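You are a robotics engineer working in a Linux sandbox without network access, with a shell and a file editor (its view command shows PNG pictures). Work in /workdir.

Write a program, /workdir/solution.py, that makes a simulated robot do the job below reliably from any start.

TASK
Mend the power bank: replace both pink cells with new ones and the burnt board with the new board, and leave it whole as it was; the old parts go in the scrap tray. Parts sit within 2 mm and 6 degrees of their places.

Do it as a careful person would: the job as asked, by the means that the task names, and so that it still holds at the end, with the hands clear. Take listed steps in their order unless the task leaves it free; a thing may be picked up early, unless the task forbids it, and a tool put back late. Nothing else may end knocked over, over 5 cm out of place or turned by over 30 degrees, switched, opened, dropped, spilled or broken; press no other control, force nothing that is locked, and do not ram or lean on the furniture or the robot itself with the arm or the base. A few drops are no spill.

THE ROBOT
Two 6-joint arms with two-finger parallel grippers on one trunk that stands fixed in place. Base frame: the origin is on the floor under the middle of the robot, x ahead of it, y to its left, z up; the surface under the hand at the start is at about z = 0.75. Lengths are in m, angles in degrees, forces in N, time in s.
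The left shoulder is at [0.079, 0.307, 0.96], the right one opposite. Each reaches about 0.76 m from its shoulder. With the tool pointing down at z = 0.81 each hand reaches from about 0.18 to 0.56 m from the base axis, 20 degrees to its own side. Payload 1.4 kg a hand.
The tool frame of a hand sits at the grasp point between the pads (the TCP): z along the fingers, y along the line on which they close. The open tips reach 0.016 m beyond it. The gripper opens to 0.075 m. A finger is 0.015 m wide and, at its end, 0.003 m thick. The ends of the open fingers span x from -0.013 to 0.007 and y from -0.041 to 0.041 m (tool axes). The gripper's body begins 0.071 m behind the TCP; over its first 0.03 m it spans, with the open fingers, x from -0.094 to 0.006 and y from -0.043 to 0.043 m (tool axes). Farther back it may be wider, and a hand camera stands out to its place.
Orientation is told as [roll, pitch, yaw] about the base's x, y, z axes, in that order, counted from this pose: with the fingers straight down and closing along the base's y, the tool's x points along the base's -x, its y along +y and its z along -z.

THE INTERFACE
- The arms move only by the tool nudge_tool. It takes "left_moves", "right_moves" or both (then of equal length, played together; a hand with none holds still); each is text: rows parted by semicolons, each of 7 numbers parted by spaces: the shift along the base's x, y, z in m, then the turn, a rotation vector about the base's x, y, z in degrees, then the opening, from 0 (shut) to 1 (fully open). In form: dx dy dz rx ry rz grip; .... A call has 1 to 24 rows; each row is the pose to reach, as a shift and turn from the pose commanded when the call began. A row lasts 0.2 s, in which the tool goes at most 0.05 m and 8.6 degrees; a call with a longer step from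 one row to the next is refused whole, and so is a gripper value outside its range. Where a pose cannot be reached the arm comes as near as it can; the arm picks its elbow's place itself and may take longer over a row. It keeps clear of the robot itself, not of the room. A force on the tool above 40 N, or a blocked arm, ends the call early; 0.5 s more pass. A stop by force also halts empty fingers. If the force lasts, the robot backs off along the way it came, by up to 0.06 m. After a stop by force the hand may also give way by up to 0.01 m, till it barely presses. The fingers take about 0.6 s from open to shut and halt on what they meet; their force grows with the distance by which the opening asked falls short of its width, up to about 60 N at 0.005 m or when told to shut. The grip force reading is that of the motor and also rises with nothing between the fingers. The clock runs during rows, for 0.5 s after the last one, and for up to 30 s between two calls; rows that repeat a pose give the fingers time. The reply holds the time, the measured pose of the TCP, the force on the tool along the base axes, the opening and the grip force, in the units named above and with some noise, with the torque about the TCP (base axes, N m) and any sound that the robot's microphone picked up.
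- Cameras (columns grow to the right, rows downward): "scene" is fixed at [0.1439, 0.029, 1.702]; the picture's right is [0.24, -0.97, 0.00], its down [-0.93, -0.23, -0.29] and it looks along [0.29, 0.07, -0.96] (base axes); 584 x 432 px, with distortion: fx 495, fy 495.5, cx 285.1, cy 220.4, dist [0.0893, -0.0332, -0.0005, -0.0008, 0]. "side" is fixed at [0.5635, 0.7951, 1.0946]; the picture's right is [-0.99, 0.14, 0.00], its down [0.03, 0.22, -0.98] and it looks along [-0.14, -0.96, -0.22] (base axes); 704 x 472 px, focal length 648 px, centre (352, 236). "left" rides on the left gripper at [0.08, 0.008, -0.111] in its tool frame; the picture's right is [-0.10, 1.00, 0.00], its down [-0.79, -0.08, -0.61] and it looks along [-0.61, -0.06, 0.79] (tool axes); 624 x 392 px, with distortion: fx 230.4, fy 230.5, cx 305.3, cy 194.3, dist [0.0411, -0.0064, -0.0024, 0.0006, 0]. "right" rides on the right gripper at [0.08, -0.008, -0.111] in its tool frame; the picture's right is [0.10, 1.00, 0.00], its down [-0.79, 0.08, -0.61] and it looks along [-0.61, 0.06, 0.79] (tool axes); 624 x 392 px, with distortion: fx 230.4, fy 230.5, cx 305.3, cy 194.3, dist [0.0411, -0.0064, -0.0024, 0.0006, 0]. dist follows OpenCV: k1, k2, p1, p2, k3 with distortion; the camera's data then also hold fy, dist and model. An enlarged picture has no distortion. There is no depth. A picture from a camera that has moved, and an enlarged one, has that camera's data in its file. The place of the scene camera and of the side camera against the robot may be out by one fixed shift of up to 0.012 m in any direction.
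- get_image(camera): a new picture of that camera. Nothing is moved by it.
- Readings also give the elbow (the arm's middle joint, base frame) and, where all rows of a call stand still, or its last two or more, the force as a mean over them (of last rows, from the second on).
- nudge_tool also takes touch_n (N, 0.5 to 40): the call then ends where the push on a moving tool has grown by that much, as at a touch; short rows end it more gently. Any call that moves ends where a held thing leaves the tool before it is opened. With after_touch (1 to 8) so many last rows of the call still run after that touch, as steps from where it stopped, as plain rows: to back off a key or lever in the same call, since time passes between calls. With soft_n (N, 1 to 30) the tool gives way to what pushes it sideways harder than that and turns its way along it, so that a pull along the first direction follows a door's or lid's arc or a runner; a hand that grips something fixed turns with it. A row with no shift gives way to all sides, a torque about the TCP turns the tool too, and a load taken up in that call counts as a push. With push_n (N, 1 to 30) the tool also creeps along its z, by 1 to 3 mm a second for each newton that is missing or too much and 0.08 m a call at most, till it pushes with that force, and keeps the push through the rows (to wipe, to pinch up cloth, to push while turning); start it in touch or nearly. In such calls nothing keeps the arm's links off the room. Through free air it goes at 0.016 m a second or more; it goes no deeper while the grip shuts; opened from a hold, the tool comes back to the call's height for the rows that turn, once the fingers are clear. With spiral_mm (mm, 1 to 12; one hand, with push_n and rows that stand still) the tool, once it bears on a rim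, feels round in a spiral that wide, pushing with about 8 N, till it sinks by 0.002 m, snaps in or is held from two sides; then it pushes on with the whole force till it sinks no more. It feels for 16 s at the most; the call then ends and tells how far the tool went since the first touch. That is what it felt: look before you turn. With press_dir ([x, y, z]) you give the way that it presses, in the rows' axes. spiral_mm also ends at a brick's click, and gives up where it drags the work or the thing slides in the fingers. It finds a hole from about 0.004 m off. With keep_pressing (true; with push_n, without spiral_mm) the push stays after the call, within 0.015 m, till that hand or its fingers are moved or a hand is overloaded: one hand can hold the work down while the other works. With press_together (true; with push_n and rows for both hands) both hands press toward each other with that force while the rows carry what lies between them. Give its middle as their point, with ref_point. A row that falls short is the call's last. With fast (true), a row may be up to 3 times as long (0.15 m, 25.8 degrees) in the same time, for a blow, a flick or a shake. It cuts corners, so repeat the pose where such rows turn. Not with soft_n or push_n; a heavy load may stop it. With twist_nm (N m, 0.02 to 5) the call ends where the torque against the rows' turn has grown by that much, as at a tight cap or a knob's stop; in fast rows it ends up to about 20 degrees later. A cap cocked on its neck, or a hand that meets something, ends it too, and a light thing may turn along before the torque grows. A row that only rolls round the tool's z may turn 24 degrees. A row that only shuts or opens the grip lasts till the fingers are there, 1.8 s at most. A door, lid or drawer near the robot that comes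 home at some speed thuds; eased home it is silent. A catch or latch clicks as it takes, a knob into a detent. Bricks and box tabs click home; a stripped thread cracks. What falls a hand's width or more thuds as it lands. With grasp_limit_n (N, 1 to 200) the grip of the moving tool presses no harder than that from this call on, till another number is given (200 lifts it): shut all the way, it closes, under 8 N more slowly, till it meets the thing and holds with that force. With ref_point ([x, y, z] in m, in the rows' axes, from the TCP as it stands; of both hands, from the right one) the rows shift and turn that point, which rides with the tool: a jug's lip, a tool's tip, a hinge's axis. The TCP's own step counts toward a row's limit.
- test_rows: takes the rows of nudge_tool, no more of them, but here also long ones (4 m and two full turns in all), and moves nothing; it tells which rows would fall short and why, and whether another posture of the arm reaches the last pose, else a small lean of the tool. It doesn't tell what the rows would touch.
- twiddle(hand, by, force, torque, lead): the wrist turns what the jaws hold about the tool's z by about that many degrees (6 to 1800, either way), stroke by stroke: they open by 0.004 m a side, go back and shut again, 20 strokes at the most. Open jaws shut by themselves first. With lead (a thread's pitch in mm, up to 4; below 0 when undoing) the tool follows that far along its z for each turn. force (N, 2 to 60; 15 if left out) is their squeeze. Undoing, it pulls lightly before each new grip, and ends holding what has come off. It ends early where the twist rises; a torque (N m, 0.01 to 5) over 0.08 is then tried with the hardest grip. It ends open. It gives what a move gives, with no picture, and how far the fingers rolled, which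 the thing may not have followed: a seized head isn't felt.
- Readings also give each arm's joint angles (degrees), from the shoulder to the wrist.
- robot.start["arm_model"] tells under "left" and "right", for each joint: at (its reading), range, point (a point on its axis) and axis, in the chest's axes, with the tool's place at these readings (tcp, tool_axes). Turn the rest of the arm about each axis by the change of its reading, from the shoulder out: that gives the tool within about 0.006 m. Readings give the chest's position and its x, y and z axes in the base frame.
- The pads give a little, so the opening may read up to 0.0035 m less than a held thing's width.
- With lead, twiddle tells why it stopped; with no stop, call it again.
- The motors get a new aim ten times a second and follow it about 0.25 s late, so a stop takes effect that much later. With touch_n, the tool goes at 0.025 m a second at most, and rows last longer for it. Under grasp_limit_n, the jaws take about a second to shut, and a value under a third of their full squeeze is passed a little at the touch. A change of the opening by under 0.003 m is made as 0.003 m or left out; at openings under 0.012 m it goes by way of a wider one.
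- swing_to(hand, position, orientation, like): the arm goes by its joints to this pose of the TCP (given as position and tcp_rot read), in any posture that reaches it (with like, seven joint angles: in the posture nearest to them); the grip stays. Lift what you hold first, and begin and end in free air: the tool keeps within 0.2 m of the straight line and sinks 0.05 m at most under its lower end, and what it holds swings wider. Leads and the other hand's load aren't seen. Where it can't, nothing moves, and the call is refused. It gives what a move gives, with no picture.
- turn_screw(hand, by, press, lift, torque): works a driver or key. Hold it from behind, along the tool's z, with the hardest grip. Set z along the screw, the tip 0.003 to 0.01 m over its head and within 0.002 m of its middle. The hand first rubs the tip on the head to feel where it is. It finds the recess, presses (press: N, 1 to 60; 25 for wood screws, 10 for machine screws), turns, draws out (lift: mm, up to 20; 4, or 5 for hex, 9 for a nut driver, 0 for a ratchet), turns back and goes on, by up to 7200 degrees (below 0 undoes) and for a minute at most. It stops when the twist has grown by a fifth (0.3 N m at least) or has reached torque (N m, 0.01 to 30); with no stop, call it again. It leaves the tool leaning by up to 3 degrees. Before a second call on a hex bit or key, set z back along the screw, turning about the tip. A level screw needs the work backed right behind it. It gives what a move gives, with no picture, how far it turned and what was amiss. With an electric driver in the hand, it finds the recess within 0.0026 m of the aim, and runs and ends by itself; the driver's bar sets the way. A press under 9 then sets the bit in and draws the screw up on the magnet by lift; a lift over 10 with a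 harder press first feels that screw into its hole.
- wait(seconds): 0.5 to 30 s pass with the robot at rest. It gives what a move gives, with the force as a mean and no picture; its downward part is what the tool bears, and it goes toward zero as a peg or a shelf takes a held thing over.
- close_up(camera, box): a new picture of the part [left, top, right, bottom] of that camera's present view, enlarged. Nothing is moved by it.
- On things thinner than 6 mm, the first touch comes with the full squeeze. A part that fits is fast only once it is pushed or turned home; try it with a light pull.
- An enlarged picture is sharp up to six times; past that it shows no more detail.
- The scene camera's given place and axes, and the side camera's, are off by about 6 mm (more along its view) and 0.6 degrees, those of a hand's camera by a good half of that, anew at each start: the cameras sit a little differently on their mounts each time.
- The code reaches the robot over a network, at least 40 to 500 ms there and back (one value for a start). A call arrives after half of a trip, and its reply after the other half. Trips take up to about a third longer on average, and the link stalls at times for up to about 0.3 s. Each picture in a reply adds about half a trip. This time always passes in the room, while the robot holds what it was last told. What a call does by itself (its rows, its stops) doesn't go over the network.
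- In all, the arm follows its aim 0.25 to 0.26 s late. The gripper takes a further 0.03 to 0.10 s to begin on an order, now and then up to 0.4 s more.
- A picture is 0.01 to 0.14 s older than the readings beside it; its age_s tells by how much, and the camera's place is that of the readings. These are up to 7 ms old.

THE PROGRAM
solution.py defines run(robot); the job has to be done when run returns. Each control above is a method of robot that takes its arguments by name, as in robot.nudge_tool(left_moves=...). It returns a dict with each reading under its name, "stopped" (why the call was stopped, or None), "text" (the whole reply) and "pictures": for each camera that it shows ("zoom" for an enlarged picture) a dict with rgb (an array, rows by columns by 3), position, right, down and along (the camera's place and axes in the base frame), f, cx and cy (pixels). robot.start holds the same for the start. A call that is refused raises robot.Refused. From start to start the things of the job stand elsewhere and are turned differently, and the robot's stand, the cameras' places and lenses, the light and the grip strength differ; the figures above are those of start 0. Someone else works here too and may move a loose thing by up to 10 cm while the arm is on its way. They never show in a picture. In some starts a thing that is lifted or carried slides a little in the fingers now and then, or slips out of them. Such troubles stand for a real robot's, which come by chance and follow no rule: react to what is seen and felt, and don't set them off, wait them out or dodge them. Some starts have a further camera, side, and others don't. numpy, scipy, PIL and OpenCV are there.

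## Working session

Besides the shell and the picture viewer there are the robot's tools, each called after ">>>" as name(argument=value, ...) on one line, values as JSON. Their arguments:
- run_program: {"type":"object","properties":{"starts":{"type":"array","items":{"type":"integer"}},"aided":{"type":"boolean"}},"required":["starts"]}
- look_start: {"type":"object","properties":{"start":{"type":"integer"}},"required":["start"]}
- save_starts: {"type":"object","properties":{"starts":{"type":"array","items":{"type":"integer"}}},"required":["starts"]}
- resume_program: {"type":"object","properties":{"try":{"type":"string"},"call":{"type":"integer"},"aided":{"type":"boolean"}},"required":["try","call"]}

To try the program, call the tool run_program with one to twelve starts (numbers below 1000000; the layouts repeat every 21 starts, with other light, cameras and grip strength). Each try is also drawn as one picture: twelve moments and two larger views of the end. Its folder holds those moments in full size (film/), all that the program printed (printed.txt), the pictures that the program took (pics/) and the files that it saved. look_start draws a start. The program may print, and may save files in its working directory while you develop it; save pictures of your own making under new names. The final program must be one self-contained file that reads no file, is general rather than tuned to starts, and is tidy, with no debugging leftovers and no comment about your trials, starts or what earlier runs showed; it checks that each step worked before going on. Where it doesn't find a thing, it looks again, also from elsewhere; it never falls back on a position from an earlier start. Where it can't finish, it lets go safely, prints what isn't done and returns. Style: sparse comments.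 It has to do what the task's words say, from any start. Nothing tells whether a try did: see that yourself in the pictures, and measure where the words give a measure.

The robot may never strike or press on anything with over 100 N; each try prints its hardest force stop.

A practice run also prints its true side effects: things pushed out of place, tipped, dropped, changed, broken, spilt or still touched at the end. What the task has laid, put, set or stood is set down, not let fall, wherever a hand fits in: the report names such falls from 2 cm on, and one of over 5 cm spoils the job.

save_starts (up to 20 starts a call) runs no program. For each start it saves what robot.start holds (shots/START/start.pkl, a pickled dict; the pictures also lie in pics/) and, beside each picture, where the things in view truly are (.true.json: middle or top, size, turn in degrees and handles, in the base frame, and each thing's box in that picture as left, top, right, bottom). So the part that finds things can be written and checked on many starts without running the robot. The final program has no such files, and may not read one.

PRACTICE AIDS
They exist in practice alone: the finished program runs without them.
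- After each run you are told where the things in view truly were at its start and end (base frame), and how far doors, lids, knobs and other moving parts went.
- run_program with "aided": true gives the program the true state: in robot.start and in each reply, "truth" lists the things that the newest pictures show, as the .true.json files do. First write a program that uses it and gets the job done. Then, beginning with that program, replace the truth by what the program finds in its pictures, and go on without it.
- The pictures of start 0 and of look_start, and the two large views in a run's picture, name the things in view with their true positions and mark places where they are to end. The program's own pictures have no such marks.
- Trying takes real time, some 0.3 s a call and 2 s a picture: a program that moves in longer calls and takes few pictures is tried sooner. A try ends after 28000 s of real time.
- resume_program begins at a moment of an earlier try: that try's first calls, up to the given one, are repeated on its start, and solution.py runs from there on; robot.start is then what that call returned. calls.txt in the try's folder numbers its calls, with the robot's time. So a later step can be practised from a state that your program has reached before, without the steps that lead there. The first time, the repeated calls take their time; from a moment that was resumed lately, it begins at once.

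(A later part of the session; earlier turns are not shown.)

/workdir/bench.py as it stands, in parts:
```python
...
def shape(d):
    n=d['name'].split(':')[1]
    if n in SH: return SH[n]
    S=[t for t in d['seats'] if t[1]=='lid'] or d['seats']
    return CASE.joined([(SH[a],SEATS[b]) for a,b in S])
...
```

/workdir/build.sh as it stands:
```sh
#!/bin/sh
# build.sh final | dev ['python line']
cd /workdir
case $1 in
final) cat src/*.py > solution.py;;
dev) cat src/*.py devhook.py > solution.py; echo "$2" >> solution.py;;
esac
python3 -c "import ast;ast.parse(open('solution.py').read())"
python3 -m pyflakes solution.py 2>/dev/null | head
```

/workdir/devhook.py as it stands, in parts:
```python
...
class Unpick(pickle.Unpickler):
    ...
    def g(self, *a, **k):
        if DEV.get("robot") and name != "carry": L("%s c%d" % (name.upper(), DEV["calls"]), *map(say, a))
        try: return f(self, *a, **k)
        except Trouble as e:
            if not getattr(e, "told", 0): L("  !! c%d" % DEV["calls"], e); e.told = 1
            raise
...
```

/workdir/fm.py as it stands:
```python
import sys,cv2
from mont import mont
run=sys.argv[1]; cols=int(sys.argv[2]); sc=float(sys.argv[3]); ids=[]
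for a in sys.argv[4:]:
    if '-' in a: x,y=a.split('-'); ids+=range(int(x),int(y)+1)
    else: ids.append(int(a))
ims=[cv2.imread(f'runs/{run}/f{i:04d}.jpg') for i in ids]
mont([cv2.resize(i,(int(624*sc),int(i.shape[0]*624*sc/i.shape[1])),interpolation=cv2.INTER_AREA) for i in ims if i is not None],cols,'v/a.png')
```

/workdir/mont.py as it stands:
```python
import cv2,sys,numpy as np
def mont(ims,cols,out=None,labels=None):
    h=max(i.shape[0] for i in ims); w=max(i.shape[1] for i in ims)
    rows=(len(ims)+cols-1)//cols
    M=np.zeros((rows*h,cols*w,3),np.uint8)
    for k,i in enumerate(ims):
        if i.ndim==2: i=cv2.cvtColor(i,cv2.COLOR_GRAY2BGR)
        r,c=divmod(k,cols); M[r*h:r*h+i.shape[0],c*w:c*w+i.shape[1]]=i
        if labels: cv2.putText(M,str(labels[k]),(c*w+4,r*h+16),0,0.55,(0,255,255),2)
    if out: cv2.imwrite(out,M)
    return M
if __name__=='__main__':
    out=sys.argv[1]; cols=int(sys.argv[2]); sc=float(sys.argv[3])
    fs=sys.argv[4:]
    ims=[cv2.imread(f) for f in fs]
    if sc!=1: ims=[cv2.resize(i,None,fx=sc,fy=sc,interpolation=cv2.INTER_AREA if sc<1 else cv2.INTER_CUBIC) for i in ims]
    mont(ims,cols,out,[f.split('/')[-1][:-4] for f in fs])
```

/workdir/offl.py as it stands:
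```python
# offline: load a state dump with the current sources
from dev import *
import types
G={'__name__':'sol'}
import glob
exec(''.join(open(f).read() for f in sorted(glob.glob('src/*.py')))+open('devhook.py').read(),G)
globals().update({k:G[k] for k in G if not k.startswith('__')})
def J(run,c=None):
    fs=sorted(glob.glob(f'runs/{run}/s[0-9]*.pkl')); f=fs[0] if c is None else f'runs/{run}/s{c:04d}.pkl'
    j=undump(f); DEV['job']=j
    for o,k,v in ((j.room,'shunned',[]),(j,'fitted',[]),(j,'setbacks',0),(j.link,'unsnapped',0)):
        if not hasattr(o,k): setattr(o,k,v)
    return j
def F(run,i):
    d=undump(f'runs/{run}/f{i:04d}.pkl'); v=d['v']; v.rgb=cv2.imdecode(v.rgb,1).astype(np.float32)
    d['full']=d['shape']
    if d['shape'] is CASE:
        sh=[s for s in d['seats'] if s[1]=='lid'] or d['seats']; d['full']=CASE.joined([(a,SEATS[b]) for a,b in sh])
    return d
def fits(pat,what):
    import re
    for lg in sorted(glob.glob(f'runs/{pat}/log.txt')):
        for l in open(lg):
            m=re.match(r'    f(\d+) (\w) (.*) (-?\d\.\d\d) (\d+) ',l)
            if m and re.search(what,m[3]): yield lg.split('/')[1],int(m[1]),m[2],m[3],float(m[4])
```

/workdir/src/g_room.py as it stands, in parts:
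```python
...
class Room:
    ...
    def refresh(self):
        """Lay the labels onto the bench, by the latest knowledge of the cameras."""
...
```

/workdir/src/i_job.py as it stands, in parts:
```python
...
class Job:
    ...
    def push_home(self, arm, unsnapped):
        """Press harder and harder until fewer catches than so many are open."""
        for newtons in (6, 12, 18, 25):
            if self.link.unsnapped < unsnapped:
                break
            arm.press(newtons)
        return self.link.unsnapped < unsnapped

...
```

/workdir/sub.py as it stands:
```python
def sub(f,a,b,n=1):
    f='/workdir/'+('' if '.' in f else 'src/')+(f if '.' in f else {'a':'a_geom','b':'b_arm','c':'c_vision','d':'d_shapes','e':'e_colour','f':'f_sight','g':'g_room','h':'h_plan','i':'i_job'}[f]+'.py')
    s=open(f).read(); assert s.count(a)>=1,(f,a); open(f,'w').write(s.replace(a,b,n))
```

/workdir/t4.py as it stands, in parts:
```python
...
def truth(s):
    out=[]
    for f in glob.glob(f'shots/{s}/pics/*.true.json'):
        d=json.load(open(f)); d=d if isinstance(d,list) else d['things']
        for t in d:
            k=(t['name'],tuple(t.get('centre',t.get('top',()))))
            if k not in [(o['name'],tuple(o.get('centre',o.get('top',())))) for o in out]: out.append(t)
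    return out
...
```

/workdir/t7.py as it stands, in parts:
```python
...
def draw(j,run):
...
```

```bash
cd /workdir && sed -n '128,200p' runs/042_start13/log.txt | grep -v "^    wait" | cut -c1-150 | head -64
```

```text
  way left cost 0.0 top 84
    f62 l m:new cell 0.90 97 [-1.6 10.8 -2. 7.6 8.7 -0.2]
    f63 l m:new cell 0.91 103 [-0.3 1.7 -2.4 -1.1 -6.4 0.5]
    f64 l m:new cell 0.91 102 [-0.3 -1. -1.1 1.3 0. -0. ]
    f65 l m:new cell 0.90 102 [-0.4 -0.9 -1. 0.7 0. 0. ]
  down [-0.5 0.4 -1.3 0.2 -0. 0.1] q [ 28. 67. 47. 57. 107. 89.] F [-0.1 0.2 0.5]
  grip 0 -> 17.0
    f66 l held:new cell 0.87 61 [-0.1 0.2 1.7 0.3 -0.2 -0.4]
PUT_IN c264 new cell left cell
  way left cost 0.0 top 81
    f67 l held:new cell 0.87 61 [ 0.5 -0.2 1.6 -0.4 -0.2 -0.2]
    f68 l m:power bank 0.92 444 [-3.6 -0.5 -0.1 0. 0.4 1.2]
    f69 l held:new cell 0.87 59 [ 0.3 -0.3 1.5 -0.4 -0.2 -0.3]
    f70 l m:power bank 0.90 398 [-0.2 -0.1 0. 0. 0.3 0.1]
    f71 l held:new cell 0.87 62 [ 0.5 -0.3 1. -0.4 -0.2 -0.3]
    f72 l m:power bank 0.89 413 [-0.1 -0.1 -0.3 0. 0.3 -0. ]
    f73 l held:new cell 0.87 63 [ 0.6 0.1 1.3 -0.4 -0.2 -0.2]
    f74 l m:power bank 0.88 391 [-0.1 0.4 -0.6 -0.2 0.1 0. ]
  down [ 0.9 -0.2 3. 0.2 -0.4 0. ] q [ 35. 61. 56. 45. 81. -32.] F [ 0.8 -0.8 -3. ]
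  press 6 [ 1. -0.2 3.1 0.2 -0.4 0. ] -> [ 0. -0.1 1.2 0.1 -0.2 0.1] over 30
  press 12 [ 0. -0.1 1.2 0.1 -0.2 0.1] -> [-0.1 -1.5 -2. 0. 0.1 0.1] over 60
  press 18 [-0.1 -1.5 -2. 0. 0.1 0.1] -> [-0.6 -2.3 -3.8 -0.1 0.3 -0.1] over 91
  press 25 [-0.6 -2.3 -3.8 -0.1 0.3 -0.1] -> [-3.7 -3. -7.2 -0.1 1. 0. ] over 116
    f75 l held:new cell 0.74 54 [ 0.6 0. 1.9 -0.2 -0.1 -0.1]
    f76 l m:power bank 0.28 110 [ 0.1 -3.7 3.8 0. 0.1 0.9]
    f77 l m:power bank 0.40 171 [ -5.8 -12.8 2.4 -1.1 0.6 0.5]
  !! c291 the power bank is not to be seen
   TRUE [-1.  1. 20.] yaw 0 tilt 3
RECOVER c291
FIND c292 power bank
    f78 l spot:power bank 0.18 55 [ 6.5 -2.2 -0.6 3.2 2.4 12.1]
    f79 l spot:power bank 0.26 14 [ 8.6 -1.1 0.9 0.2 -0.8 13. ]
    f80 l spot:power bank 0.09 10 [ 0.5 6.3 -2.4 -0.4 1.7 12.2]
    f81 l spot:power bank 0.20 45 [ -2.4 -4.6 5.1 -0.6 0.6 -10.2]
    f82 l spot:power bank 0.09 43 [ 4.9 -4.8 1.7 0.2 0.5 3.9]
    f83 l spot:power bank 0.07 24 [ 7.9 -4.9 3.1 -0.8 1.4 6.2]
    f84 l spot:power bank 0.16 83 [ 8.1 -6.7 0.2 0.3 -1.5 13.3]
    f85 l spot:power bank 0.18 56 [10.8 -5.1 2.9 0.4 -2.3 6.7]
    f86 l spot:power bank 0.13 49 [ 8.5 -2. -3.5 -0.3 -1. -11.2]
    f87 l spot:power bank 0.11 13 [ 2.8 3.7 -0.9 -1.5 0. -0.3]
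    f88 l spot:power bank 0.30 95 [ 4.8 17.1 4.6 3.6 3.6 11.7]
    f89 l spot:power bank 0.27 108 [ 3. 2.5 0.7 1.3 -0.9 3.3]
    f90 l spot:power bank 0.47 29 [ 7.5 -3.8 -0.8 1.3 0.1 6.7]
    f91 l spot:power bank -1.00 0 [0. 0. 0. 0. 0. 0.]
    f92 s spot:power bank 0.17 63 [ 8.8 -0.2 -13.7 3. -1.6 2.8]
    f93 s spot:power bank 0.17 45 [-4.9 8.2 -0.1 0.1 -0.2 0.4]
    f94 s spot:power bank 0.21 51 [-3.9 -7.8 0.1 0.3 0.1 -9.4]
    f95 s spot:power bank 0.13 35 [ 9.2 9.4 -5.3 0.6 -0.5 -2.6]
    f96 s spot:power bank 0.12 42 [-8.7 -0.5 -0.4 0.3 0.3 -8.2]
    f97 s spot:power bank 0.06 30 [ 5.3 5.3 -0.3 -0.2 -0.6 -1.2]
    f98 s spot:power bank 0.03 20 [ -7. 1.9 -1.2 0.2 -0.1 -13.2]
    f99 s spot:power bank 0.04 30 [-1.6 -6.2 -1.2 0.5 0.6 10.7]
    f100 s spot:power bank 0.06 28 [11.3 -8.3 -0.1 0. 0.1 11. ]
    f101 s spot:power bank 0.11 41 [10.7 0.4 0.9 -0. 0.2 8.8]
    f102 s spot:power bank 0.03 19 [-1.2 6.6 -0.6 0. -0.1 -5.7]
    f103 s spot:power bank 0.06 24 [-6.2 -9.2 0.5 -0.1 0.2 6.6]
    f104 s spot:power bank 0.08 40 [ 7.7 -2. -0.5 0. 0.2 13.9]
    f105 r spot:power bank 0.39 147 [-10.7 -2.1 8. -1.8 1.4 -10.1]
    f106 r spot:power bank 0.40 161 [14.9 -0. -7.8 2.5 0.9 4.1]
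    f107 r spot:power bank 0.22 113 [ 4.7 -1.3 5. -0.9 1.4 -7.4]
    f108 r spot:power bank 0.08 60 [-0.1 0.8 -0.6 -0.6 -2.7 -6. ]
    f109 r spot:power bank 0.29 70 [-3.1 7.7 0.6 -0.8 3. -8.9]
    f110 r spot:power bank 0.23 124 [ 0.8 5.2 -0.5 -2.2 1.5 -10.7]
    f111 r spot:power bank 0.30 34 [-12.7 -0.3 -1.5 0.3 -0.4 -1.5]
```

```bash
cd /workdir && python3 fm.py 042_start13 3 0.8 62 65 68 74 76 77
```

```text
(no output)
```

View /workdir/v/a.png

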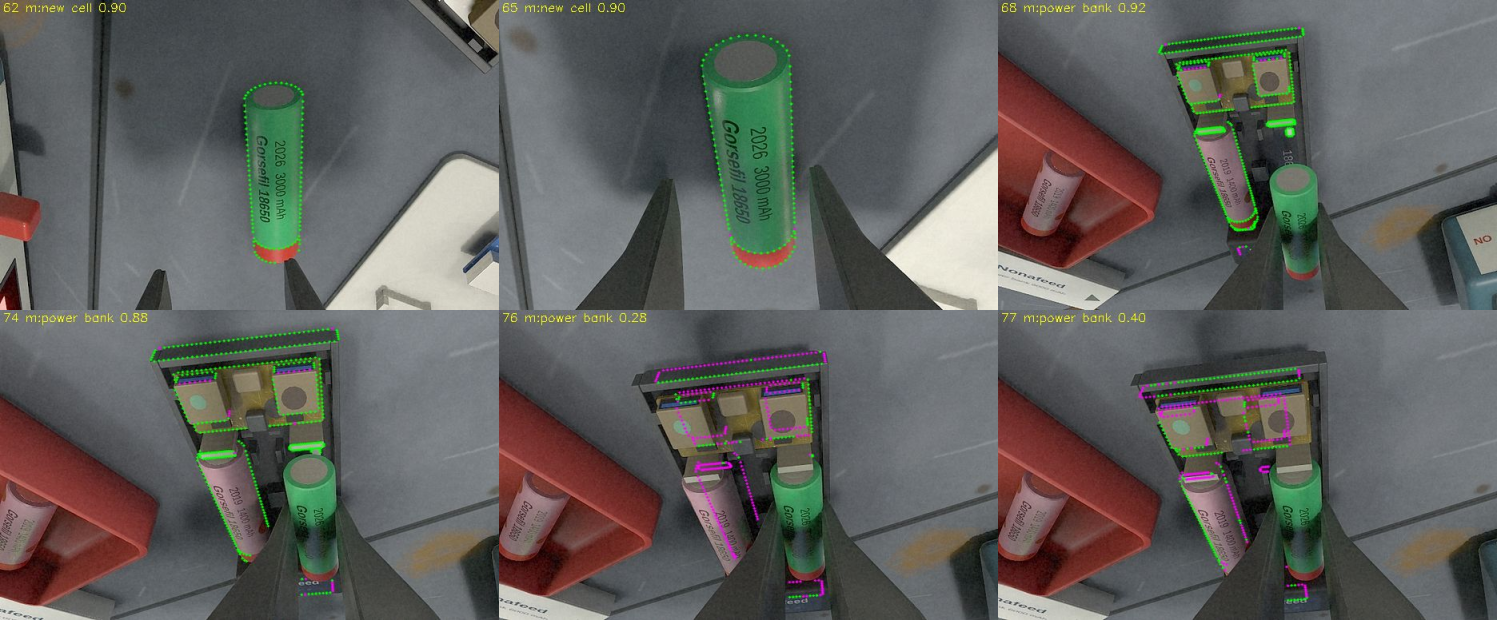

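```bash
cd /workdir && cat > t9.py <<'EOF'
import re,glob,sys,numpy as np
np.set_printoptions(precision=1,suppress=True,linewidth=170)
v=lambda s:np.array([float(x) for x in re.findall(r'\[([^\]]*)\]',s)[0].split()])
R={}
for pre in sys.argv[1:]:
  for lg in sorted(glob.glob(f'runs/{pre}_*/log.txt')):
    L=open(lg).readlines(); k=None
    for i,l in enumerate(L):
        if l.startswith(('PICK_UP','PULL_OUT')): k=l.split()[0]+' '+' '.join(l.split('[')[0].split()[2:]); d=None
        if k and l.startswith('  down'): d=v(l)
        if k and ' held:' in l and d is not None:
            R.setdefault(k,[]).append(np.r_[d[:3],v(l)[2],float(l.split('[')[0].split()[-2]),d[2]-v(l)[2]]); k=None
for k,a in sorted(R.items()):
    a=np.array(a); g=a[a[:,4]>.55]; print(k,len(a),len(g),'mean',g.mean(0),'sd',g.std(0),'z range',g[:,5].min().round(1) if len(g) else 0,g[:,5].max().round(1) if len(g) else 0)
EOF
python3 t9.py 034 036 041 042 2>/dev/null; grep -n "^[A-Z]" runs/042_start13/log.txt | sed -n '14,40p' | cut -c1-110;  grep -n "spot:power" runs/042_start13/log.txt | awk '$6>0.5' | head -30 | cut -c1-100
```

```text
PICK_UP burnt board 13 11 mean [-0.2 -0.5 -0.  -0.2  0.7  0.2] sd [0.7 1.  1.3 0.7 0.1 1.5] z range -2.4 3.5
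PICK_UP cell clip 27 27 mean [ 0.1 -0.1  0.3 -0.2  0.8  0.5] sd [0.7 0.7 1.  0.7 0.  1. ] z range -1.8 2.4
PICK_UP lid 27 27 mean [-0.  -0.2 -0.2  0.3  0.9 -0.5] sd [0.9 0.5 1.2 0.8 0.1 1.3] z range -3.0 3.2
PICK_UP new board 35 34 mean [-0.  -0.  -0.  -0.   0.8  0. ] sd [0.5 0.8 1.  0.6 0.1 1.1] z range -3.3 2.4
PICK_UP new cell 79 79 mean [-0.1 -0.1 -0.1  0.1  0.8 -0.2] sd [0.6 0.7 1.2 0.7 0.1 1.4] z range -3.5 6.0
PICK_UP pink cell 9 6 mean [ 0.1 -0.1  0.1  0.   0.7  0.1] sd [0.7 0.7 1.  0.6 0.1 1.1] z range -1.6 1.6
PICK_UP power bank 43 0 mean [nan nan nan nan nan nan] sd [nan nan nan nan nan nan] z range 0 0
PULL_OUT burnt board 28 28 mean [ 0.3 -0.1 -0.1  0.   0.7 -0.1] sd [0.7 0.6 1.1 0.4 0.1 1.1] z range -3.0 1.8
PULL_OUT cell clip 31 31 mean [-0.1 -0.2 -0.2  0.4  0.8 -0.6] sd [0.6 0.8 1.1 0.6 0.1 1.2] z range -3.2 3.7
PULL_OUT lid 34 32 mean [-0.1 -0.2 -0.5  0.2  0.8 -0.6] sd [0.6 0.7 1.1 0.6 0.1 1.3] z range -4.5 2.0
PULL_OUT pink cell 60 60 mean [ 0.  -0.  -0.3  0.4  0.8 -0.7] sd [0.8 0.6 0.9 0.6 0.1 1. ] z range -3.5 1.8
160:RECOVER c291
161:FIND c292 power bank
275:PUT_IN c356 new cell left cell
283:RECOVER c359
284:FIND c359 power bank
409:RECOVER c425
410:LAY_ASIDE c425 new cell
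411:SET_DOWN c425 new cell [520.  -0.] -45 
417:FIND c438 power bank
421:PICK_UP c440 new cell [left cost 21.6 A tilt -25 roll -20 last [521.  -1.] -45]
433:PUT_IN c463 new cell left cell
440:RECOVER c465
441:FIND c466 power bank
560:RECOVER c532
561:FIND c532 power bank
682:RECOVER c598
683:LAY_ASIDE c598 new cell
684:SET_DOWN c598 new cell [520.  -0.] 0 
690:FIND c611 power bank
694:PICK_UP c613 power bank [right cost 5.8 A tilt -30 roll 0 last [ 490. -110.] 100]
707:SET_DOWN c639 power bank [ 490. -110.] 100 
714:PICK_UP c655 new cell [right cost 0.2 A tilt -25 roll 0 last [ 474. -109.] 97]
720:RECOVER c660
721:FIND c660 new cell
725:PICK_UP c662 new cell [right cost 23.3 A tilt -25 roll -20 last [ 474. -109.] 97]
736:PUT_IN c683 new cell left cell
743:RECOVER c685
6:    f5 s spot:power bank 0.95 309 [-0.3 2.8 3.4 0.2 -0. -3.7]
8:    f7 s spot:power bank 0.58 157 [ 1.4 3.6 3.6 0.5 -0.5 -3.7]
9:    f8 s spot:power bank 0.75 225 [ 0.8 1.3 3.5 0.4 -0.4 -3.7]
418:    f309 l spot:power bank 0.92 449 [-1.9 -0.7 0. -0.2 0.6 5. ]
691:    f549 l spot:power bank 0.91 455 [ 8.7 0.6 -2.8 -0.3 1.3 0. ]
977:    f789 r spot:power bank 0.88 314 [-2.2 -2.8 -1.5 0.8 0.7 5.3]
1007:    f807 r spot:power bank 0.54 34 [-12.4 -10.9 -1.3 0.5 6.4 -15.9]
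1261:    f1047 r spot:power bank 0.87 415 [ 2. -0.3 -2. 0.2 0.6 4.2]
1262:    f1048 r spot:power bank 0.51 231 [13.2 -0.9 -0. 0.9 -1.4 4.6]
1610:    f1344 l spot:power bank 0.76 424 [-2. 2.1 4.2 -0.3 0.9 -5.7]
```

```bash
cd /workdir && cat > p1.py <<'EOF'
from sub import sub
sub('i','''            if height < 8 and self.push_home(arm, unsnapped):
                break
''','''            # A cell sticks between its contacts and would lift the case: if it is not home, it is left to a fingertip.
            if height < 8 and (self.push_home(arm, unsnapped) or part.kind == "cell"):
                break
''')
EOF
python3 p1.py; ls runs/042_start13/s02*.pkl; grep -n "^26[2-6]\|^ *26[2-6]" runs/042_start13/calls.txt | cut -c1-100; ./build.sh dev 'DEV["resume"]="/workdir/runs/042_start13/s0264.pkl"; DEV["until"]=lambda j: DEV["calls"]>300 and j.link.unsnapped<=j.empty_seats() or DEV["calls"]>360'
```

```text
runs/042_start13/s0225.pkl
runs/042_start13/s0240.pkl
runs/042_start13/s0264.pkl
runs/042_start13/s0292.pkl
262:262 430.8 s nudge_tool
263:263 432.5 s nudge_tool
264:264 432.8 s close_up
265:265 438.3 s nudge_tool
266:266 440.0 s nudge_tool
```

>>> resume_program(try="042_start13", call=264, aided=true)

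```text
start 13: the program ran to its end; ended at 504 s after 45 calls; force stops 0; side effects: none; picture: runs/043_start13/film.png
truly, at the start (base frame, m): power bank case middle [0.503, -0.114, 0.763], turned -154.0 degrees; new board middle [0.487, 0.141, 0.766], turned -142.0 degrees; new green cell middle [0.556, 0.063, 0.759], turned 62.0 degrees; new green cell middle [0.582, 0.296, 0.759], turned -47.0 degrees; white power bank lid middle [0.516, -0.108, 0.768], turned -154.0 degrees; burnt board middle [0.549, -0.092, 0.763], turned -154.0 degrees; scrap tray top [0.354, -0.037, 0.754], turned 50.0 degrees; large water bottle middle [0.366, -0.325, 0.907], turned -95.0 degrees; blue bottle cap middle [0.366, -0.325, 1.061], turned -95.0 degrees; red scrap tray middle [0.354, -0.037, 0.765], turned 50.0 degrees; clear swing hood middle [0.473, -0.505, 0.943], turned to -0.0 degrees (shut 0.0, open 72.0); blue swing-hood box middle [0.482, -0.512, 0.912], turned -135.0 degrees; tall black gift box lid middle [0.563, -0.472, 0.946], turned -135.0 degrees; tall black gift box middle [0.563, -0.472, 0.92], turned -135.0 degrees; white glue spreader middle [0.629, -0.22, 0.753], turned -127.0 degrees; white spares tray middle [0.511, 0.174, 0.756], turned -142.0 degrees
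truly, at the end (base frame, m): power bank case middle [0.484, -0.014, 0.763], turned -68.0 degrees; new board middle [0.487, 0.141, 0.766], turned -142.0 degrees; new green cell middle [0.499, -0.008, 0.764], turned -67.0 degrees; new green cell middle [0.582, 0.296, 0.759], turned -47.0 degrees; yellow cell clip middle [0.417, 0.078, 0.757], turned -76.0 degrees; white power bank lid middle [0.337, -0.161, 0.759], turned -31.0 degrees; pink cell middle [0.371, -0.059, 0.763], turned -116.0 degrees; pink cell middle [0.469, -0.02, 0.763], turned -68.0 degrees; burnt board middle [0.464, 0.033, 0.763], turned -68.0 degrees; scrap tray top [0.354, -0.038, 0.754], turned 50.0 degrees; blue bottle cap middle [0.366, -0.325, 1.061], turned -95.0 degrees; large water bottle middle [0.366, -0.325, 0.907], turned -95.0 degrees; clear swing hood middle [0.473, -0.505, 0.943], turned to -0.0 degrees (shut 0.0, open 72.0); white lotion bottle cap middle [0.482, -0.609, 1.048], turned -108.0 degrees; blue swing-hood box middle [0.482, -0.512, 0.912], turned -135.0 degrees; steel wristwatch middle [0.35, -0.615, 0.899], turned -107.0 degrees
truly, parts that move: clear swing hood turns from 0 (shut) to 72 (open) degrees: -0 at the start, -0 to -0 on the way, -0 at the end; watch bracelet end turns from 0 (shut) to 100 (open) degrees: -0 at the start, -0 to -0 on the way, -0 at the end; warmer switch slides from 0 (shut) to 16 (open) mm: -0 at the start, -0 to -0 on the way, -0 at the end
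Not done: the pink cell is not in the scrap tray; the burnt board is not in the scrap tray; the new cell is not in its place; the new board is not in its place; the cell clip is not in its place; the lid is not in its place; the power bank is not back where it lay.
troubles 0 calls 309 pics 10 real 341 cpu 7
```

```bash
cd /workdir && cut -c1-150 runs/043_start13/log.txt | grep -v "^AT\|^BOT"
```

```text
PUT_IN c264 new cell left cell
  way left cost 0.0 top 81
    f1 l held:new cell 0.87 60 [ 0.4 -0.2 1.1 -0.3 -0.2 -0.3]
    f2 l m:power bank 0.92 444 [-3.4 -0.3 -0.4 0.1 0.4 1.2]
    f3 l held:new cell 0.87 60 [ 0.2 -0.1 1.2 -0.4 -0.1 -0.3]
    f4 l m:power bank 0.90 407 [-0.5 -0.1 -0.3 0. 0.3 0. ]
    wait
    f5 l held:new cell 0.87 60 [ 0.3 -0.2 1.2 -0.5 -0.2 -0.2]
    f6 l m:power bank 0.89 401 [-0.3 -0.1 0.1 -0.1 0.2 0. ]
    f7 l held:new cell 0.87 60 [ 0.6 -0.3 1.6 -0.4 -0.2 -0.3]
    f8 l m:power bank 0.87 382 [ 0.4 0.4 -0.2 -0.3 0. 0.1]
  down [ 0.9 0.4 3.3 0.1 -0.4 0. ] q [ 35. 62. 56. 45. 81. -32.] F [ 1.2 -0.9 -4.4]
  press 6 [ 1. 0.4 3.4 0.1 -0.4 0. ] -> [-0.5 0.9 0.1 -0.1 -0.2 0.1] over 28
  press 12 [-0.5 0.9 0.1 -0.1 -0.2 0.1] -> [-0.5 0.1 -1.7 -0.2 0. 0. ] over 61
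  press 18 [-0.5 0.1 -1.7 -0.2 0. 0. ] -> [-2. -1.1 -3.8 -0.4 0.3 -0. ] over 90
  press 25 [-2. -1.1 -3.8 -0.4 0.3 -0. ] -> [-3.1 -2.5 -5.9 -0.6 0.7 -0.1] over 118
  grip 27 -> 26.9
    f9 l m:power bank 0.78 433 [ 1.6 0.9 0.3 -1.1 -0.8 -0.2]
    f10 l m:power bank 0.82 474 [ 0.4 0.1 0.6 -0.4 -0.4 0. ]
   TRUE [-0.  0.  3.] yaw 0 tilt 4
PUSH_AGAIN c292 new cell
  way left cost 0.0 top 97
    wait
    f11 l m:power bank 0.71 370 [ 0.5 0.5 0.4 -0.3 -1.5 -0.1]
    f12 l m:power bank 0.71 382 [ 0.7 -0. 0.3 -0.6 -1.7 0.6]
  down [-0.2 0.3 -0.3 0. -0. -0.1] q [ 34. 64. 48. 60. 77. -64.] F [ 1.2 -0.8 -5.3]
  >> c304 nudge_tool  heard: snap
  press 6  -> [-0.4 0.2 -3. 0.1 0.1 -0. ] over 25
  way left cost 0.0 top 373
```

```bash
cd /workdir && grep -v "^    wait" runs/042_start38/log.txt | awk '/PICK_UP c3[0-9][0-9]/{f=1} f' | cut -c1-150 | head -42; python3 - <<'EOF'
import t4
for t in t4.truth(17):
    if t['name'] in ('screen warmer','warmer switch','new green cell'): print(t['name'],t['centre'],t['size'],t['yaw'])
EOF
ls runs/042_start38/pics | head -3; cp $(ls runs/042_start38/pics/*scene.png | head -2 | tail -1) v/b.png
```

```text
PICK_UP c332 new cell [left cost 57.7 A tilt -40 roll 20 last [388. 110.] 38]
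  way right cost 0.0 top 368
  way left cost 0.0 top 367
    f90 l m:new cell 0.89 93 [-2.1 -1.6 1.5 0.5 0.1 -0.6]
    f91 l m:new cell 0.86 102 [-0.5 -0.2 0.4 0.4 0.1 0. ]
    f92 l m:new cell 0.80 95 [ 0. 1.2 -0. 0.4 -0. 0.1]
    f93 l m:new cell 0.68 81 [-0.2 -0.2 -0.4 0.1 0.1 0. ]
  down [-3.9 1.7 19.2 0.3 1.1 1.6] q [ 20. 75. 37. 29. 74. -47.] F [ 6. -4.8 -7.4]
  !! c348 the fingers do not get down beside the new cell
RECOVER c348
PICK_UP c351 new cell [left cost 64.0 A tilt -40 roll 20 last [388. 110.] 38]
  way left cost 0.1 top 380
    f94 l m:new cell 0.87 100 [ 0.9 1.4 0.3 -0.1 -0.1 0.1]
    f95 l m:new cell 0.83 101 [-0. 0.5 0.4 0.8 -1.4 0.1]
    f96 l m:new cell 0.69 84 [ 0.1 0.6 -0.2 0.1 0.2 0. ]
  down [-1.3 2.4 19.6 0.9 0.8 1. ] q [ 20. 74. 40. 26. 74. -48.] F [ 5.2 -3.6 -6.4]
  !! c366 the fingers do not get down beside the new cell
RECOVER c366
PICK_UP c369 new cell [left cost 71.8 A tilt -40 roll 20 last [388. 110.] 38]
  way left cost 0.1 top 380
    f97 l m:new cell 0.88 100 [ 0.2 -0.6 -0.2 -0.3 0.2 -0. ]
    f98 l m:new cell 0.84 100 [-0.3 0. -0.1 0.1 0.2 -0. ]
    f99 l m:new cell 0.69 84 [-0.3 0.4 -0.1 -0. 0.1 -0. ]
  down [-1.6 2.8 20.8 0.9 0.7 1. ] q [ 20. 74. 39. 27. 74. -47.] F [ 4.8 -3.7 -6.1]
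  !! c380 the fingers do not get down beside the new cell
RECOVER c380
PICK_UP c383 new cell [left cost 79.9 A tilt -40 roll 20 last [388. 110.] 38]
  way left cost 0.1 top 378
    f100 l m:new cell 0.88 100 [ 0.6 0.8 0.2 -0. -0.4 0.1]
    f101 l m:new cell 0.83 100 [-0.1 0.1 0.1 0.5 -0.9 -0. ]
    f102 l m:new cell 0.70 83 [-0.1 0.2 -0.4 0. -0. 0. ]
    f103 l m:new cell 0.69 80 [-0.5 0.2 -0.8 0. 0. -0. ]
  down [-0.4 4.3 20.3 1.2 0.7 1. ] q [ 20. 74. 39. 26. 74. -48.] F [ 6.3 -4.7 -8.5]
  !! c396 the fingers do not get down beside the new cell
RECOVER c396
PICK_UP c399 new cell [left cost 88.0 A tilt -40 roll 20 last [388. 110.] 38]
  way left cost 0.1 top 379
    f104 l m:new cell 0.88 101 [ 0.1 -0.2 0.2 0.1 -0.6 0.1]
    f105 l m:new cell 0.83 101 [-0.1 -0.3 0.3 0. 0.1 -0.1]
    f106 l m:new cell 0.71 84 [ 0.2 0.3 -0.4 0.1 -0.2 0.1]
    f107 l m:new cell 0.68 81 [-0.3 0.4 -1.2 0. 0.1 -0. ]
  down [-0.2 4.2 21.5 1.5 0.7 1.1] q [ 20. 74. 40. 25. 75. -48.] F [ 5.7 -4.6 -7.8]
new green cell [0.342, 0.031, 0.759] [0.065, 0.018, 0.018] -42.0
new green cell [0.675, 0.042, 0.759] [0.065, 0.018, 0.018] -68.0
000_left.json
000_left.png
000_right.json
```

```bash
cd /workdir && cat > t10.py <<'EOF'
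from offl import *
from mont import mont
import t7
j=J('042_start38',332); j.room.refresh()
ims=[cv2.imread('v/b.png')]+[cv2.imread(f'runs/042_start38/f{i:04d}.jpg') for i in (90,93)]+[cv2.resize(t7.draw(j,'042_start38'),None,fx=2,fy=2,interpolation=0)]
mont([cv2.resize(i,(624,int(i.shape[0]*624/i.shape[1]))) for i in ims],2,'v/a.png')
EOF
python3 t10.py
```

```text
(no output)
```

View /workdir/v/a.png

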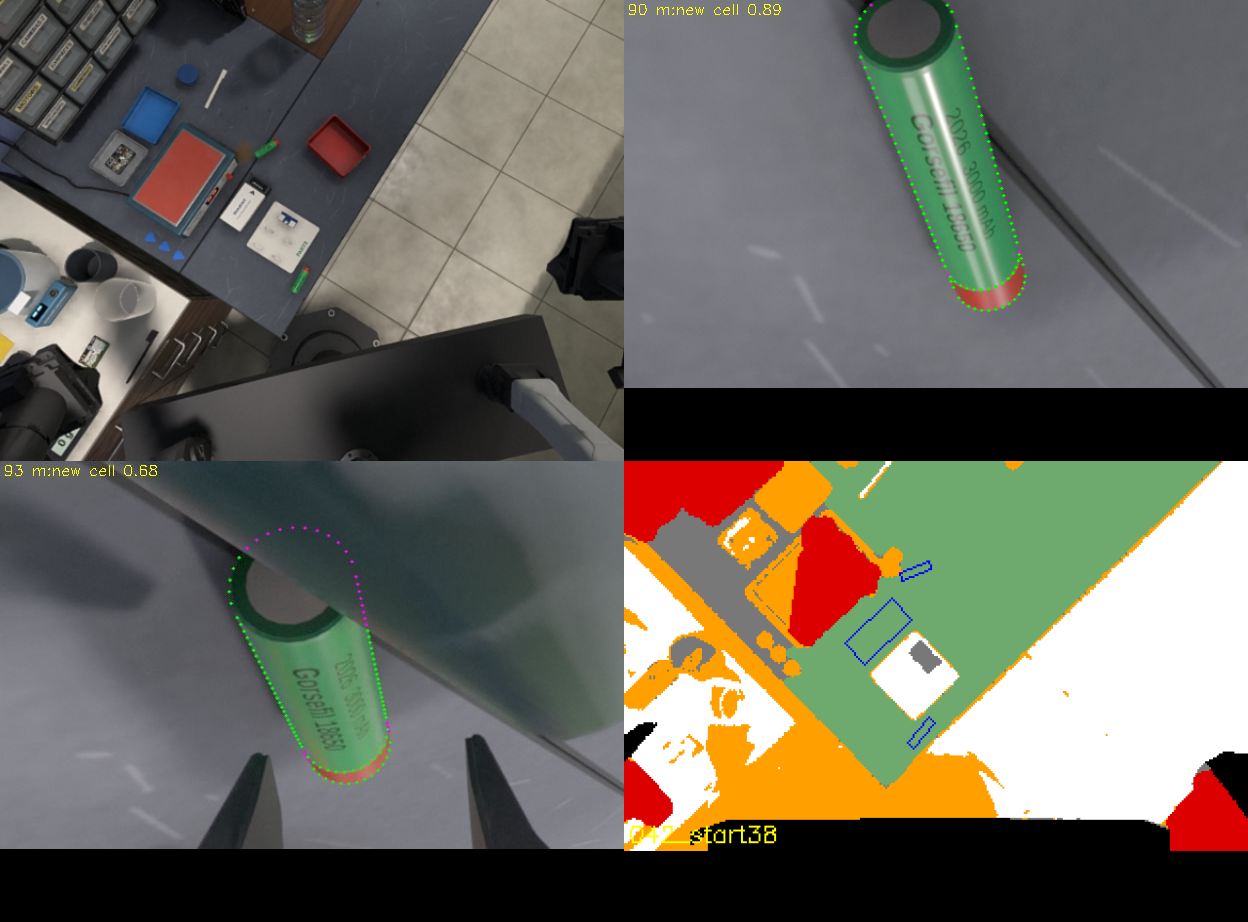

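```bash
cd /workdir && cat > ctx <<'EOF'
#!/bin/sh
# ctx run [before] [after]: lines round each trouble
grep -v "^    wait" runs/$1/log.txt | grep -B${2:-8} -A${3:-0} '!!' | cut -c1-140
EOF
chmod +x ctx; for s in 0 19; do echo == $s; ./ctx 042_start$s 7 6; done; echo == 8;  ./ctx 042_start8 6 3; echo == 6; ./ctx 042_start6 8 3; echo == 21; ./ctx 042_start21 5 3
```

```text
== 0
  press 4 z 12.3 -> z 11.4 over 26
  grip 27 -> 26.7
PICK_UP c222 new cell [right cost 1.5 A tilt -10 roll -10 last [ 306. -145.] -70]
  way left cost 0.0 top 369
  way right cost 0.0 top 368
    f63 r m:new cell 0.03 3 [-8.1 10.9 7. 0.9 0.5 0.4]
    f64 r m:new cell 0.04 3 [-18. 20. 8.2 1. 0.8 2. ]
  !! c229 the new cell is not to be seen
RECOVER c229
FIND c229 new cell
    f65 r spot:new cell 0.91 102 [ 4.1 -5.4 3.6 0.2 0.1 -3.3]
    f66 r spot:new cell 0.64 77 [ 1.3 -2.4 3.6 1.1 0.8 -3.2]
    f67 r spot:new cell 0.64 77 [ 9.3 -12.4 3.5 1.1 0.8 -3.2]
PICK_UP c231 new cell [right cost 1.5 A tilt -10 roll -10 last [ 306. -145.] -70]
== 19
  grip 27 -> 26.9
PICK_UP c327 new cell [left cost 4.4 A tilt -18 roll -10 last [414. -86.] -79]
  way left cost 0.0 top 142
    f90 l m:new cell 0.89 101 [-3.1 2.2 -3.9 -0.7 0.4 -0.2]
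    f91 l m:new cell 0.90 102 [-0.6 -0.3 -0.9 0. 0.1 -0. ]
    f92 l m:new cell 0.00 0 [ 0. 0. 0. 0. 0. -0.]
    f93 l m:new cell 0.00 0 [-2.2 -3.5 0.1 0. 0. -0.2]
  !! c334 the new cell is not to be seen
RECOVER c334
FIND c335 new cell
    f94 l spot:new cell 0.91 102 [ 4.2 -0.4 -3. 0.1 0.9 -0.6]
    f95 l spot:new cell 0.63 76 [ 9.9 -3.1 -2.6 4.6 8. 0.6]
    f96 l spot:new cell 0.66 79 [-3. 3.9 -3.1 -0.1 -0.3 -0.8]
PICK_UP c337 new cell [left cost 0.0 A tilt -18 roll 0 last [414. -86.] -79]
== 8
  grip 0 -> 57.1
    f27 r held:power bank 0.28 74 [-4.5 0.5 0.7 1. 1.3 2.5]
    f28 r held:power bank 0.26 73 [-3.2 -0.1 -0.9 0.6 2.3 0.8]
SET_DOWN c50 power bank [400. -95.] -100 
  way right cost 0.0 top 57
  down [ 7.1 -5.9 13. -1.1 -1.8 0.6] q [ 20. 29. 119. 17. 67. -58.] F [ 1.3 0.7 -8.5]
  !! c55 something is in the way of the power bank
RECOVER c55
SET_DOWN c58 power bank [400. -95.] -100 
  way right cost 0.0 top 67
--
  way right cost 0.0 top 56
  down [ 4.3 -5.2 13.2 -1.1 -1.4 0.1] q [ 15. 32. 117. 20. 54. -73.] F [ 1.2 1.8 -7. ]
  press 4 [ 0. 0. -9.8 0. 0. 0. ] -> [-0. 0.1 0.8 0. -0.1 0.1] over 16
  grip 67 -> 67.2
    f37 r m:power bank 0.37 95 [ 4. 12.6 1. -0.7 -1.6 -0.4]
    f38 r m:power bank 0.39 112 [-6.5 20.5 1. -0.5 -1.7 0.9]
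  !! c99 the power bank is not to be seen
RECOVER c99
FIND c99 power bank
    f39 r spot:power bank 0.23 59 [-7.3 -3.2 -5.2 -1.9 -1.4 3.8]
== 6
PICK_UP c435 new board [left cost 14.1 B tilt -40 roll 0 mat [ 500. -100.] 90]
  way left cost 0.0 top 95
    f119 l m:new board 0.68 75 [ 3.2 0.3 -4.9 -1.7 3.5 1.1]
    f120 l m:new board 0.65 71 [-0. -0.6 -0.1 1.3 -2. -0. ]
    f121 l m:new board 0.59 65 [-1.2 -3.6 -0.6 0.9 -0.7 0.1]
    f122 l m:new board 0.65 64 [-1.2 -3.6 -0.6 0.9 -0.7 0. ]
    f123 l m:new board 0.68 78 [-0.8 -1.5 -0.1 0.3 -0.6 -0.1]
  down [ 0.1 1.2 -2.9 0.2 0.1 0.1] q [ 24. 71. 42. 45. 121. 55.] F [ 1.1 -0. -1.6]
  !! c453 the fingers do not get down beside the new board
RECOVER c453
PICK_UP c454 new board [left cost 23.7 B tilt -40 roll 0 mat [ 500. -100.] 90]
  way left cost 0.0 top 377
== 21
  grip 27 -> 26.9
PICK_UP c226 new cell [right cost 1.0 A tilt -18 roll -10 last [ 321. -144.] -61]
  way left cost 0.0 top 369
  way right cost 0.6 top 366
    f61 r m:new cell 0.90 102 [-5.1 5. 5.7 -3.1 10.6 0.2]
  !! c233 a pose is out of reach
RECOVER c233
PICK_UP c233 new cell [right cost 5.7 A tilt -0 roll -20 last [ 321. -144.] -61]
  way right cost 0.0 top 393
```

```bash
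cd /workdir && for s in 5 40; do echo == $s; ./ctx 042_start$s 7 0 | grep -v "way left\|way right\|^RECOVER\|^--"; done; grep -h -A9 "^SET_DOWN.*scrap" runs/042_*/log.txt | grep "  down" | cut -c1-100 | head -40
```

```text
== 5
    f59 r m:scrap tray 0.54 75 [-0.3 15. -1.3 3.9 -2.7 0.8]
    f60 r m:scrap tray 0.55 76 [-0.3 15. -1.3 3.9 -2.7 0.8]
    f61 r held:pink cell 0.54 41 [ 2.6 0.7 0.6 -0.9 1.7 0.8]
    f62 r held:pink cell 0.55 43 [ 2.6 0.6 0.7 -0.9 1.9 0.8]
    f63 r m:scrap tray 0.53 70 [ 1. 2.5 0.2 0.9 -0.6 0.2]
    f64 r m:scrap tray 0.54 71 [ 7.7 -11.4 0.9 -1.2 -2.2 -1.3]
  down [ 2.3 2.3 14. 0.5 -0.9 0. ] q [48. 48. 84. 23. 97. 19.] F [ 2.5 2. -7.2]
  !! c235 something is in the way of the pink cell
    f103 r held:pink cell 0.65 50 [-0. -0.6 0.1 -0.4 0.7 0.6]
    f104 r m:scrap tray 0.47 64 [ 4.3 -1.2 -1. -0.6 -0.3 -0.6]
    f105 r m:scrap tray 0.60 75 [ 11.3 -15.9 0.4 -0.7 -2. -1.3]
    f106 r held:pink cell 0.56 43 [ 0.6 -0.3 0.2 -0.3 0.7 0.6]
    f107 r m:scrap tray 0.60 80 [ 5.4 -2.9 -0.9 -0.4 -0.9 -0.5]
    f108 r m:scrap tray 0.61 80 [ 5.4 -2.9 -0.9 -0.4 -0.9 -0.5]
  down [ 4.3 1.6 12.7 0.3 -1.2 0.2] q [ 54. 50. 83. 19. 104. 24.] F [ 2.7 2. -6.6]
  !! c386 something is in the way of the pink cell
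    f143 r held:burnt board 0.61 87 [ 0.1 0.1 -0.1 -0.2 0.7 0.8]
SET_DOWN c522 burnt board [428.  47.] 115 scrap tray
    f144 r held:burnt board 0.42 54 [ 0.4 0.2 0.1 -0.6 0.6 1.1]
    f145 r held:burnt board 0.46 60 [-3.4 8.9 3.5 11.7 4.9 -0.3]
    f146 r m:scrap tray 0.18 23 [-7.1 -0.8 1.9 -0.3 -0.1 -0.1]
    f147 r m:scrap tray 0.24 29 [-18.3 -6.5 -0.3 0. 0.1 0.5]
  !! c524 the scrap tray is not to be seen
    f160 r held:burnt board 0.43 56 [ 0.1 0. -0. -0.4 0.9 1.6]
    f161 r held:burnt board 0.39 46 [ 1.5 -1.5 4.7 -12.8 -5.9 0.9]
    f162 r m:scrap tray 0.87 104 [-10.1 4.9 9.9 1.1 -4.4 0.1]
    f163 r held:burnt board 0.57 75 [ 0.3 -0.4 -0.3 -0.9 0.7 1.2]
    f164 r m:scrap tray 0.84 101 [ 0.8 0.1 1.3 0.9 -1.6 -0.4]
  down [ 2.1 -2.2 17.6 -0.2 -0.6 -0.2] q [ 41. 54. 69. 48. 61. -73.] F [ 1.4 3.1 -9.5]
  !! c541 something is in the way of the burnt board
== 40
    f59 l held:pink cell 0.14 12 [ 0. -0.5 0.3 0.1 -0. -0.6]
    f60 l held:pink cell 0.55 47 [ 0.4 11.9 -3.5 10.8 -0.2 0.9]
    f61 l m:scrap tray 0.84 122 [ -3.6 -13. 1.2 0.7 -0. -0.7]
    f62 l held:pink cell 0.12 11 [-0.1 -2.3 0.1 0.1 0.2 -0.9]
    f63 l held:pink cell 0.42 38 [ 0.9 -6.3 -7.7 10. -0.4 1.8]
    f64 l m:scrap tray 0.81 111 [-0.1 -0.3 1. 0.5 0.1 -0.1]
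  down [ 5. 2.5 7.1 0.4 -1.2 0. ] q [ 65. 57. 68. 26. 76. -22.] F [ 0.3 -2.7 -6.8]
  !! c214 something is in the way of the pink cell
    f89 l m:power bank 0.78 484 [ 0.9 1.4 -0.6 0.1 0.3 0.2]
    f90 l m:power bank 0.76 451 [ 0.1 -0.1 -0.2 -0. 0.2 0.1]
    f91 l m:power bank 0.74 420 [-0.1 0.3 -0.2 -0. 0.1 0. ]
  down [ 0.5 -1.2 1.2 -0. -0.2 -0.2] q [ 44. 48. 86. 25. 68. -42.] F [0.1 0.1 0.2]
  grip 0 -> 16.8
  >> c306 nudge_tool  heard: pop
  >> c308 nudge_tool stopped in row 1 (left hand): the held thing left the tool; the commanded pose is now the measured one
  !! c309 the pink cell slipped from the fingers
    f126 l held:burnt board 0.53 73 [ 0.5 -0.2 -0.6 1.1 -0.5 0.1]
    f127 l held:burnt board 0.52 68 [ 0.5 0.1 -0.5 1.6 -0.3 -0.3]
    f128 l m:scrap tray 0.83 109 [ -1. -12.2 0.9 0.4 0.3 0.3]
    f129 l held:burnt board 0.62 81 [ 0.2 0.2 -0.1 1. 0.3 -1. ]
    f130 l m:scrap tray 0.84 111 [-0.3 -0.6 1.1 0.2 0.2 -0. ]
  down [ 5.1 3. 20.7 1. -1.2 0.2] q [ 64. 65. 48. 41. 70. -36.] F [ 0.3 -2.7 -6. ]
  !! c441 something is in the way of the burnt board
    f131 l held:burnt board 0.47 71 [ 0.3 -0.1 -0.4 1.2 0.3 -0.8]
    f132 l held:burnt board 0.48 68 [ 0.3 -0.1 -0.4 1.4 0.2 -0.7]
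    f133 l m:scrap tray 0.79 107 [ 5.2 -4. 1. -0.1 0.1 0.9]
    f134 l held:burnt board 0.60 76 [-0.1 0.1 -0.8 1.1 0.3 -0.8]
    f135 l m:scrap tray 0.81 123 [-0.1 0.2 0.7 0.3 0.3 -0. ]
  down [ 2.3 1.4 19.9 0.1 -0.4 0.2] q [ 60. 68. 43. 41. 75. -24.] F [ 0.9 -3. -5.6]
  !! c450 something is in the way of the burnt board
  down [ 2.4 0.8 -0.3 0.1 -0.5 0. ] q [ 43. 36. 112. -5. 83. -5.] F [ 1.9 -2.3 -4.6]
  down [ 2.5 1.2 0.7 0.2 -0.8 -0.1] q [ 46. 34. 114. -4. 75. -16.] F [ 1.4 -2.3 -4.4]
  down [ 0.2 -0.2 1.4 -0. -0. -0.2] q [ 55. 47. 85. 42. 112. 80.] F [ 1.4 -1. -5.2]
  down [ 0.9 1. 0.1 0.3 -0.3 0. ] q [ 41. 48. 86. 33. 56. -71.] F [ 0.2 -0.9 -1.9]
  down [ 2.2 0.8 2.3 0.1 -0.5 0.1] q [ 52. 46. 90. 14. 78. -17.] F [ 1.1 -2.2 -4.4]
  down [ 0.1 0.1 1.8 -0.1 -0.1 0.1] q [ 56. 45. 90. 19. 82. -13.] F [ 1. -1.9 -3.8]
  down [ 1.5 -1.4 2.2 -0.6 -0.4 -0. ] q [ 54. 62. 58. 46. 109. 54.] F [ 0.5 -0.3 -2.6]
  down [ 2.5 -0.7 1.1 -0.2 -0.5 -0. ] q [ 16. 63. 58. 21. 79. -12.] F [ 1.4 0.6 -2. ]
  down [ 2.4 -1. 1.8 -0.4 -0.8 -0.1] q [ 15. 64. 59. 18. 87. -19.] F [ 0.8 0.2 -1.2]
  down [ 2.3 1.1 2. 0.3 -0.7 0.2] q [ 61. 59. 65. 26. 74. -24.] F [ 0.1 -1. -1.9]
  down [ 2.2 1. 2.8 0.2 -0.6 0.1] q [ 64. 56. 70. 24. 76. -21.] F [ 0.4 -1.9 -3.4]
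  down [-0. 0.7 1.7 -0.1 -0.2 0.1] q [ 18. 16. 138. 6. 96. 18.] F [ 2.2 0.5 -7.6]
  down [ 3.6 0.5 1. 0.1 -0.9 0. ] q [ 43. 35. 114. -8. 83. -4.] F [ 1.5 -1.9 -4.1]
  down [ 1.5 0.7 1.1 0.1 -0.5 -0.1] q [ 45. 34. 115. -6. 75. -15.] F [ 1.5 -2.8 -4.6]
  down [-0.2 0.1 1.3 -0.2 0. 0. ] q [ 55. 48. 83. 44. 111. 81.] F [ 0.8 -0.4 -2.5]
  down [ 3.1 1.4 3.6 0.4 -0.9 -0.1] q [ 67. 64. 56. 24. 77. -23.] F [ 0.5 -1.9 -3.1]
  down [ 2.5 1.1 1.5 0.4 -0.6 0. ] q [ 63. 67. 52. 21. 74. -25.] F [ 0.2 -1.4 -1.8]
  down [ 0.6 0.3 -0.3 -0.1 -0.3 0.2] q [ 9. 12. 147. -5. 96. 4.] F [ 3.6 -0.1 -9.5]
  down [ 2.6 -1.1 1.6 -0.1 -0.7 0.1] q [ 16. 61. 64. 16. 79. -12.] F [ 1.2 0.5 -1.8]
  down [ 3.7 -0.9 1.8 -0.5 -1. 0.3] q [ 15. 63. 60. 17. 87. -19.] F [ 1. 0.1 -1.8]
  down [ 5. 2.5 7.1 0.4 -1.2 0. ] q [ 65. 57. 68. 26. 76. -22.] F [ 0.3 -2.7 -6.8]
  down [ 2.6 1.3 2.8 0.3 -0.6 -0.1] q [ 63. 58. 65. 29. 67. -36.] F [ 0.1 -1.1 -2. ]
  down [ 0.6 -1.2 -0. -0.3 0.1 0.1] q [ 10. 17. 135. 21. 66. -80.] F [ 1.1 1.3 -5.6]
  down [ 5.1 3. 20.7 1. -1.2 0.2] q [ 64. 65. 48. 41. 70. -36.] F [ 0.3 -2.7 -6. ]
  down [ 2.3 1.4 19.9 0.1 -0.4 0.2] q [ 60. 68. 43. 41. 75. -24.] F [ 0.9 -3. -5.6]
  down [ 0.5 -0.2 1.1 -0. 0.1 0.1] q [ 16. 17. 137. 15. 93. 15.] F [ 0.9 0.5 -6.1]
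  down [ 4.3 1.6 12.7 0.3 -1.2 0.2] q [ 54. 50. 83. 19. 104. 24.] F [ 2.7 2. -6.6]
  down [ 3.2 2.1 11.8 0.3 -0.8 -0. ] q [ 53. 51. 81. 20. 104. 23.] F [ 2.6 2.2 -6.6]
  down [ 2.1 -2.2 17.6 -0.2 -0.6 -0.2] q [ 41. 54. 69. 48. 61. -73.] F [ 1.4 3.1 -9.5]
  down [ 0.8 -0.2 1.8 -0.1 0.1 -0.1] q [ 41. 55. 72. 44. 62. -73.] F [ 0.7 1.3 -4.7]
  down [-0.6 -0.6 0.3 -0. -0.1 -0.1] q [ 52. 53. 75. 50. 122. 89.] F [ 1.2 -0.2 -3. ]
  down [ 0.5 -0.3 0.6 -0. -0.3 -0.3] q [ 52. 61. 60. 56. 122. 89.] F [ 1.1 -0.1 -2.7]
  down [ 0.2 -0.6 1.1 -0.1 -0.1 0. ] q [ 39. 58. 63. 52. 105. 76.] F [ 0.9 -0.8 -4.7]
  down [ 2.1 0.1 1.3 -0.1 -0.6 0. ] q [19. 51. 76. 32. 92. 11.] F [ 0.9 0.1 -2.9]
  down [ 2.3 0.3 2. 0.2 -0.5 -0.1] q [12. 50. 80. 31. 90. 5.] F [ 1.2 0.1 -3.8]
  down [ 0.1 1.7 0.6 0.3 -0.1 0.2] q [ 16. 62. 56. 64. 106. 99.] F [ 0.6 0.2 -3.2]
```

```bash
cd /workdir && cat > fm2.py <<'EOF'
import sys,cv2
from mont import mont
cols=int(sys.argv[1]); sc=float(sys.argv[2]); ims=[]
for a in sys.argv[3:]:
    if '_' in a: run=a; continue
    i=cv2.imread(f'runs/{run}/f{int(a):04d}.jpg'); ims.append(cv2.resize(i,(int(624*sc),int(i.shape[0]*624*sc/i.shape[1])),interpolation=cv2.INTER_AREA))
mont(ims,cols,'v/a.png')
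EOF
python3 fm2.py 3 0.8 042_start5 59 63 105 146 164 042_start40 60 64 130 135
```

```text
(no output)
```

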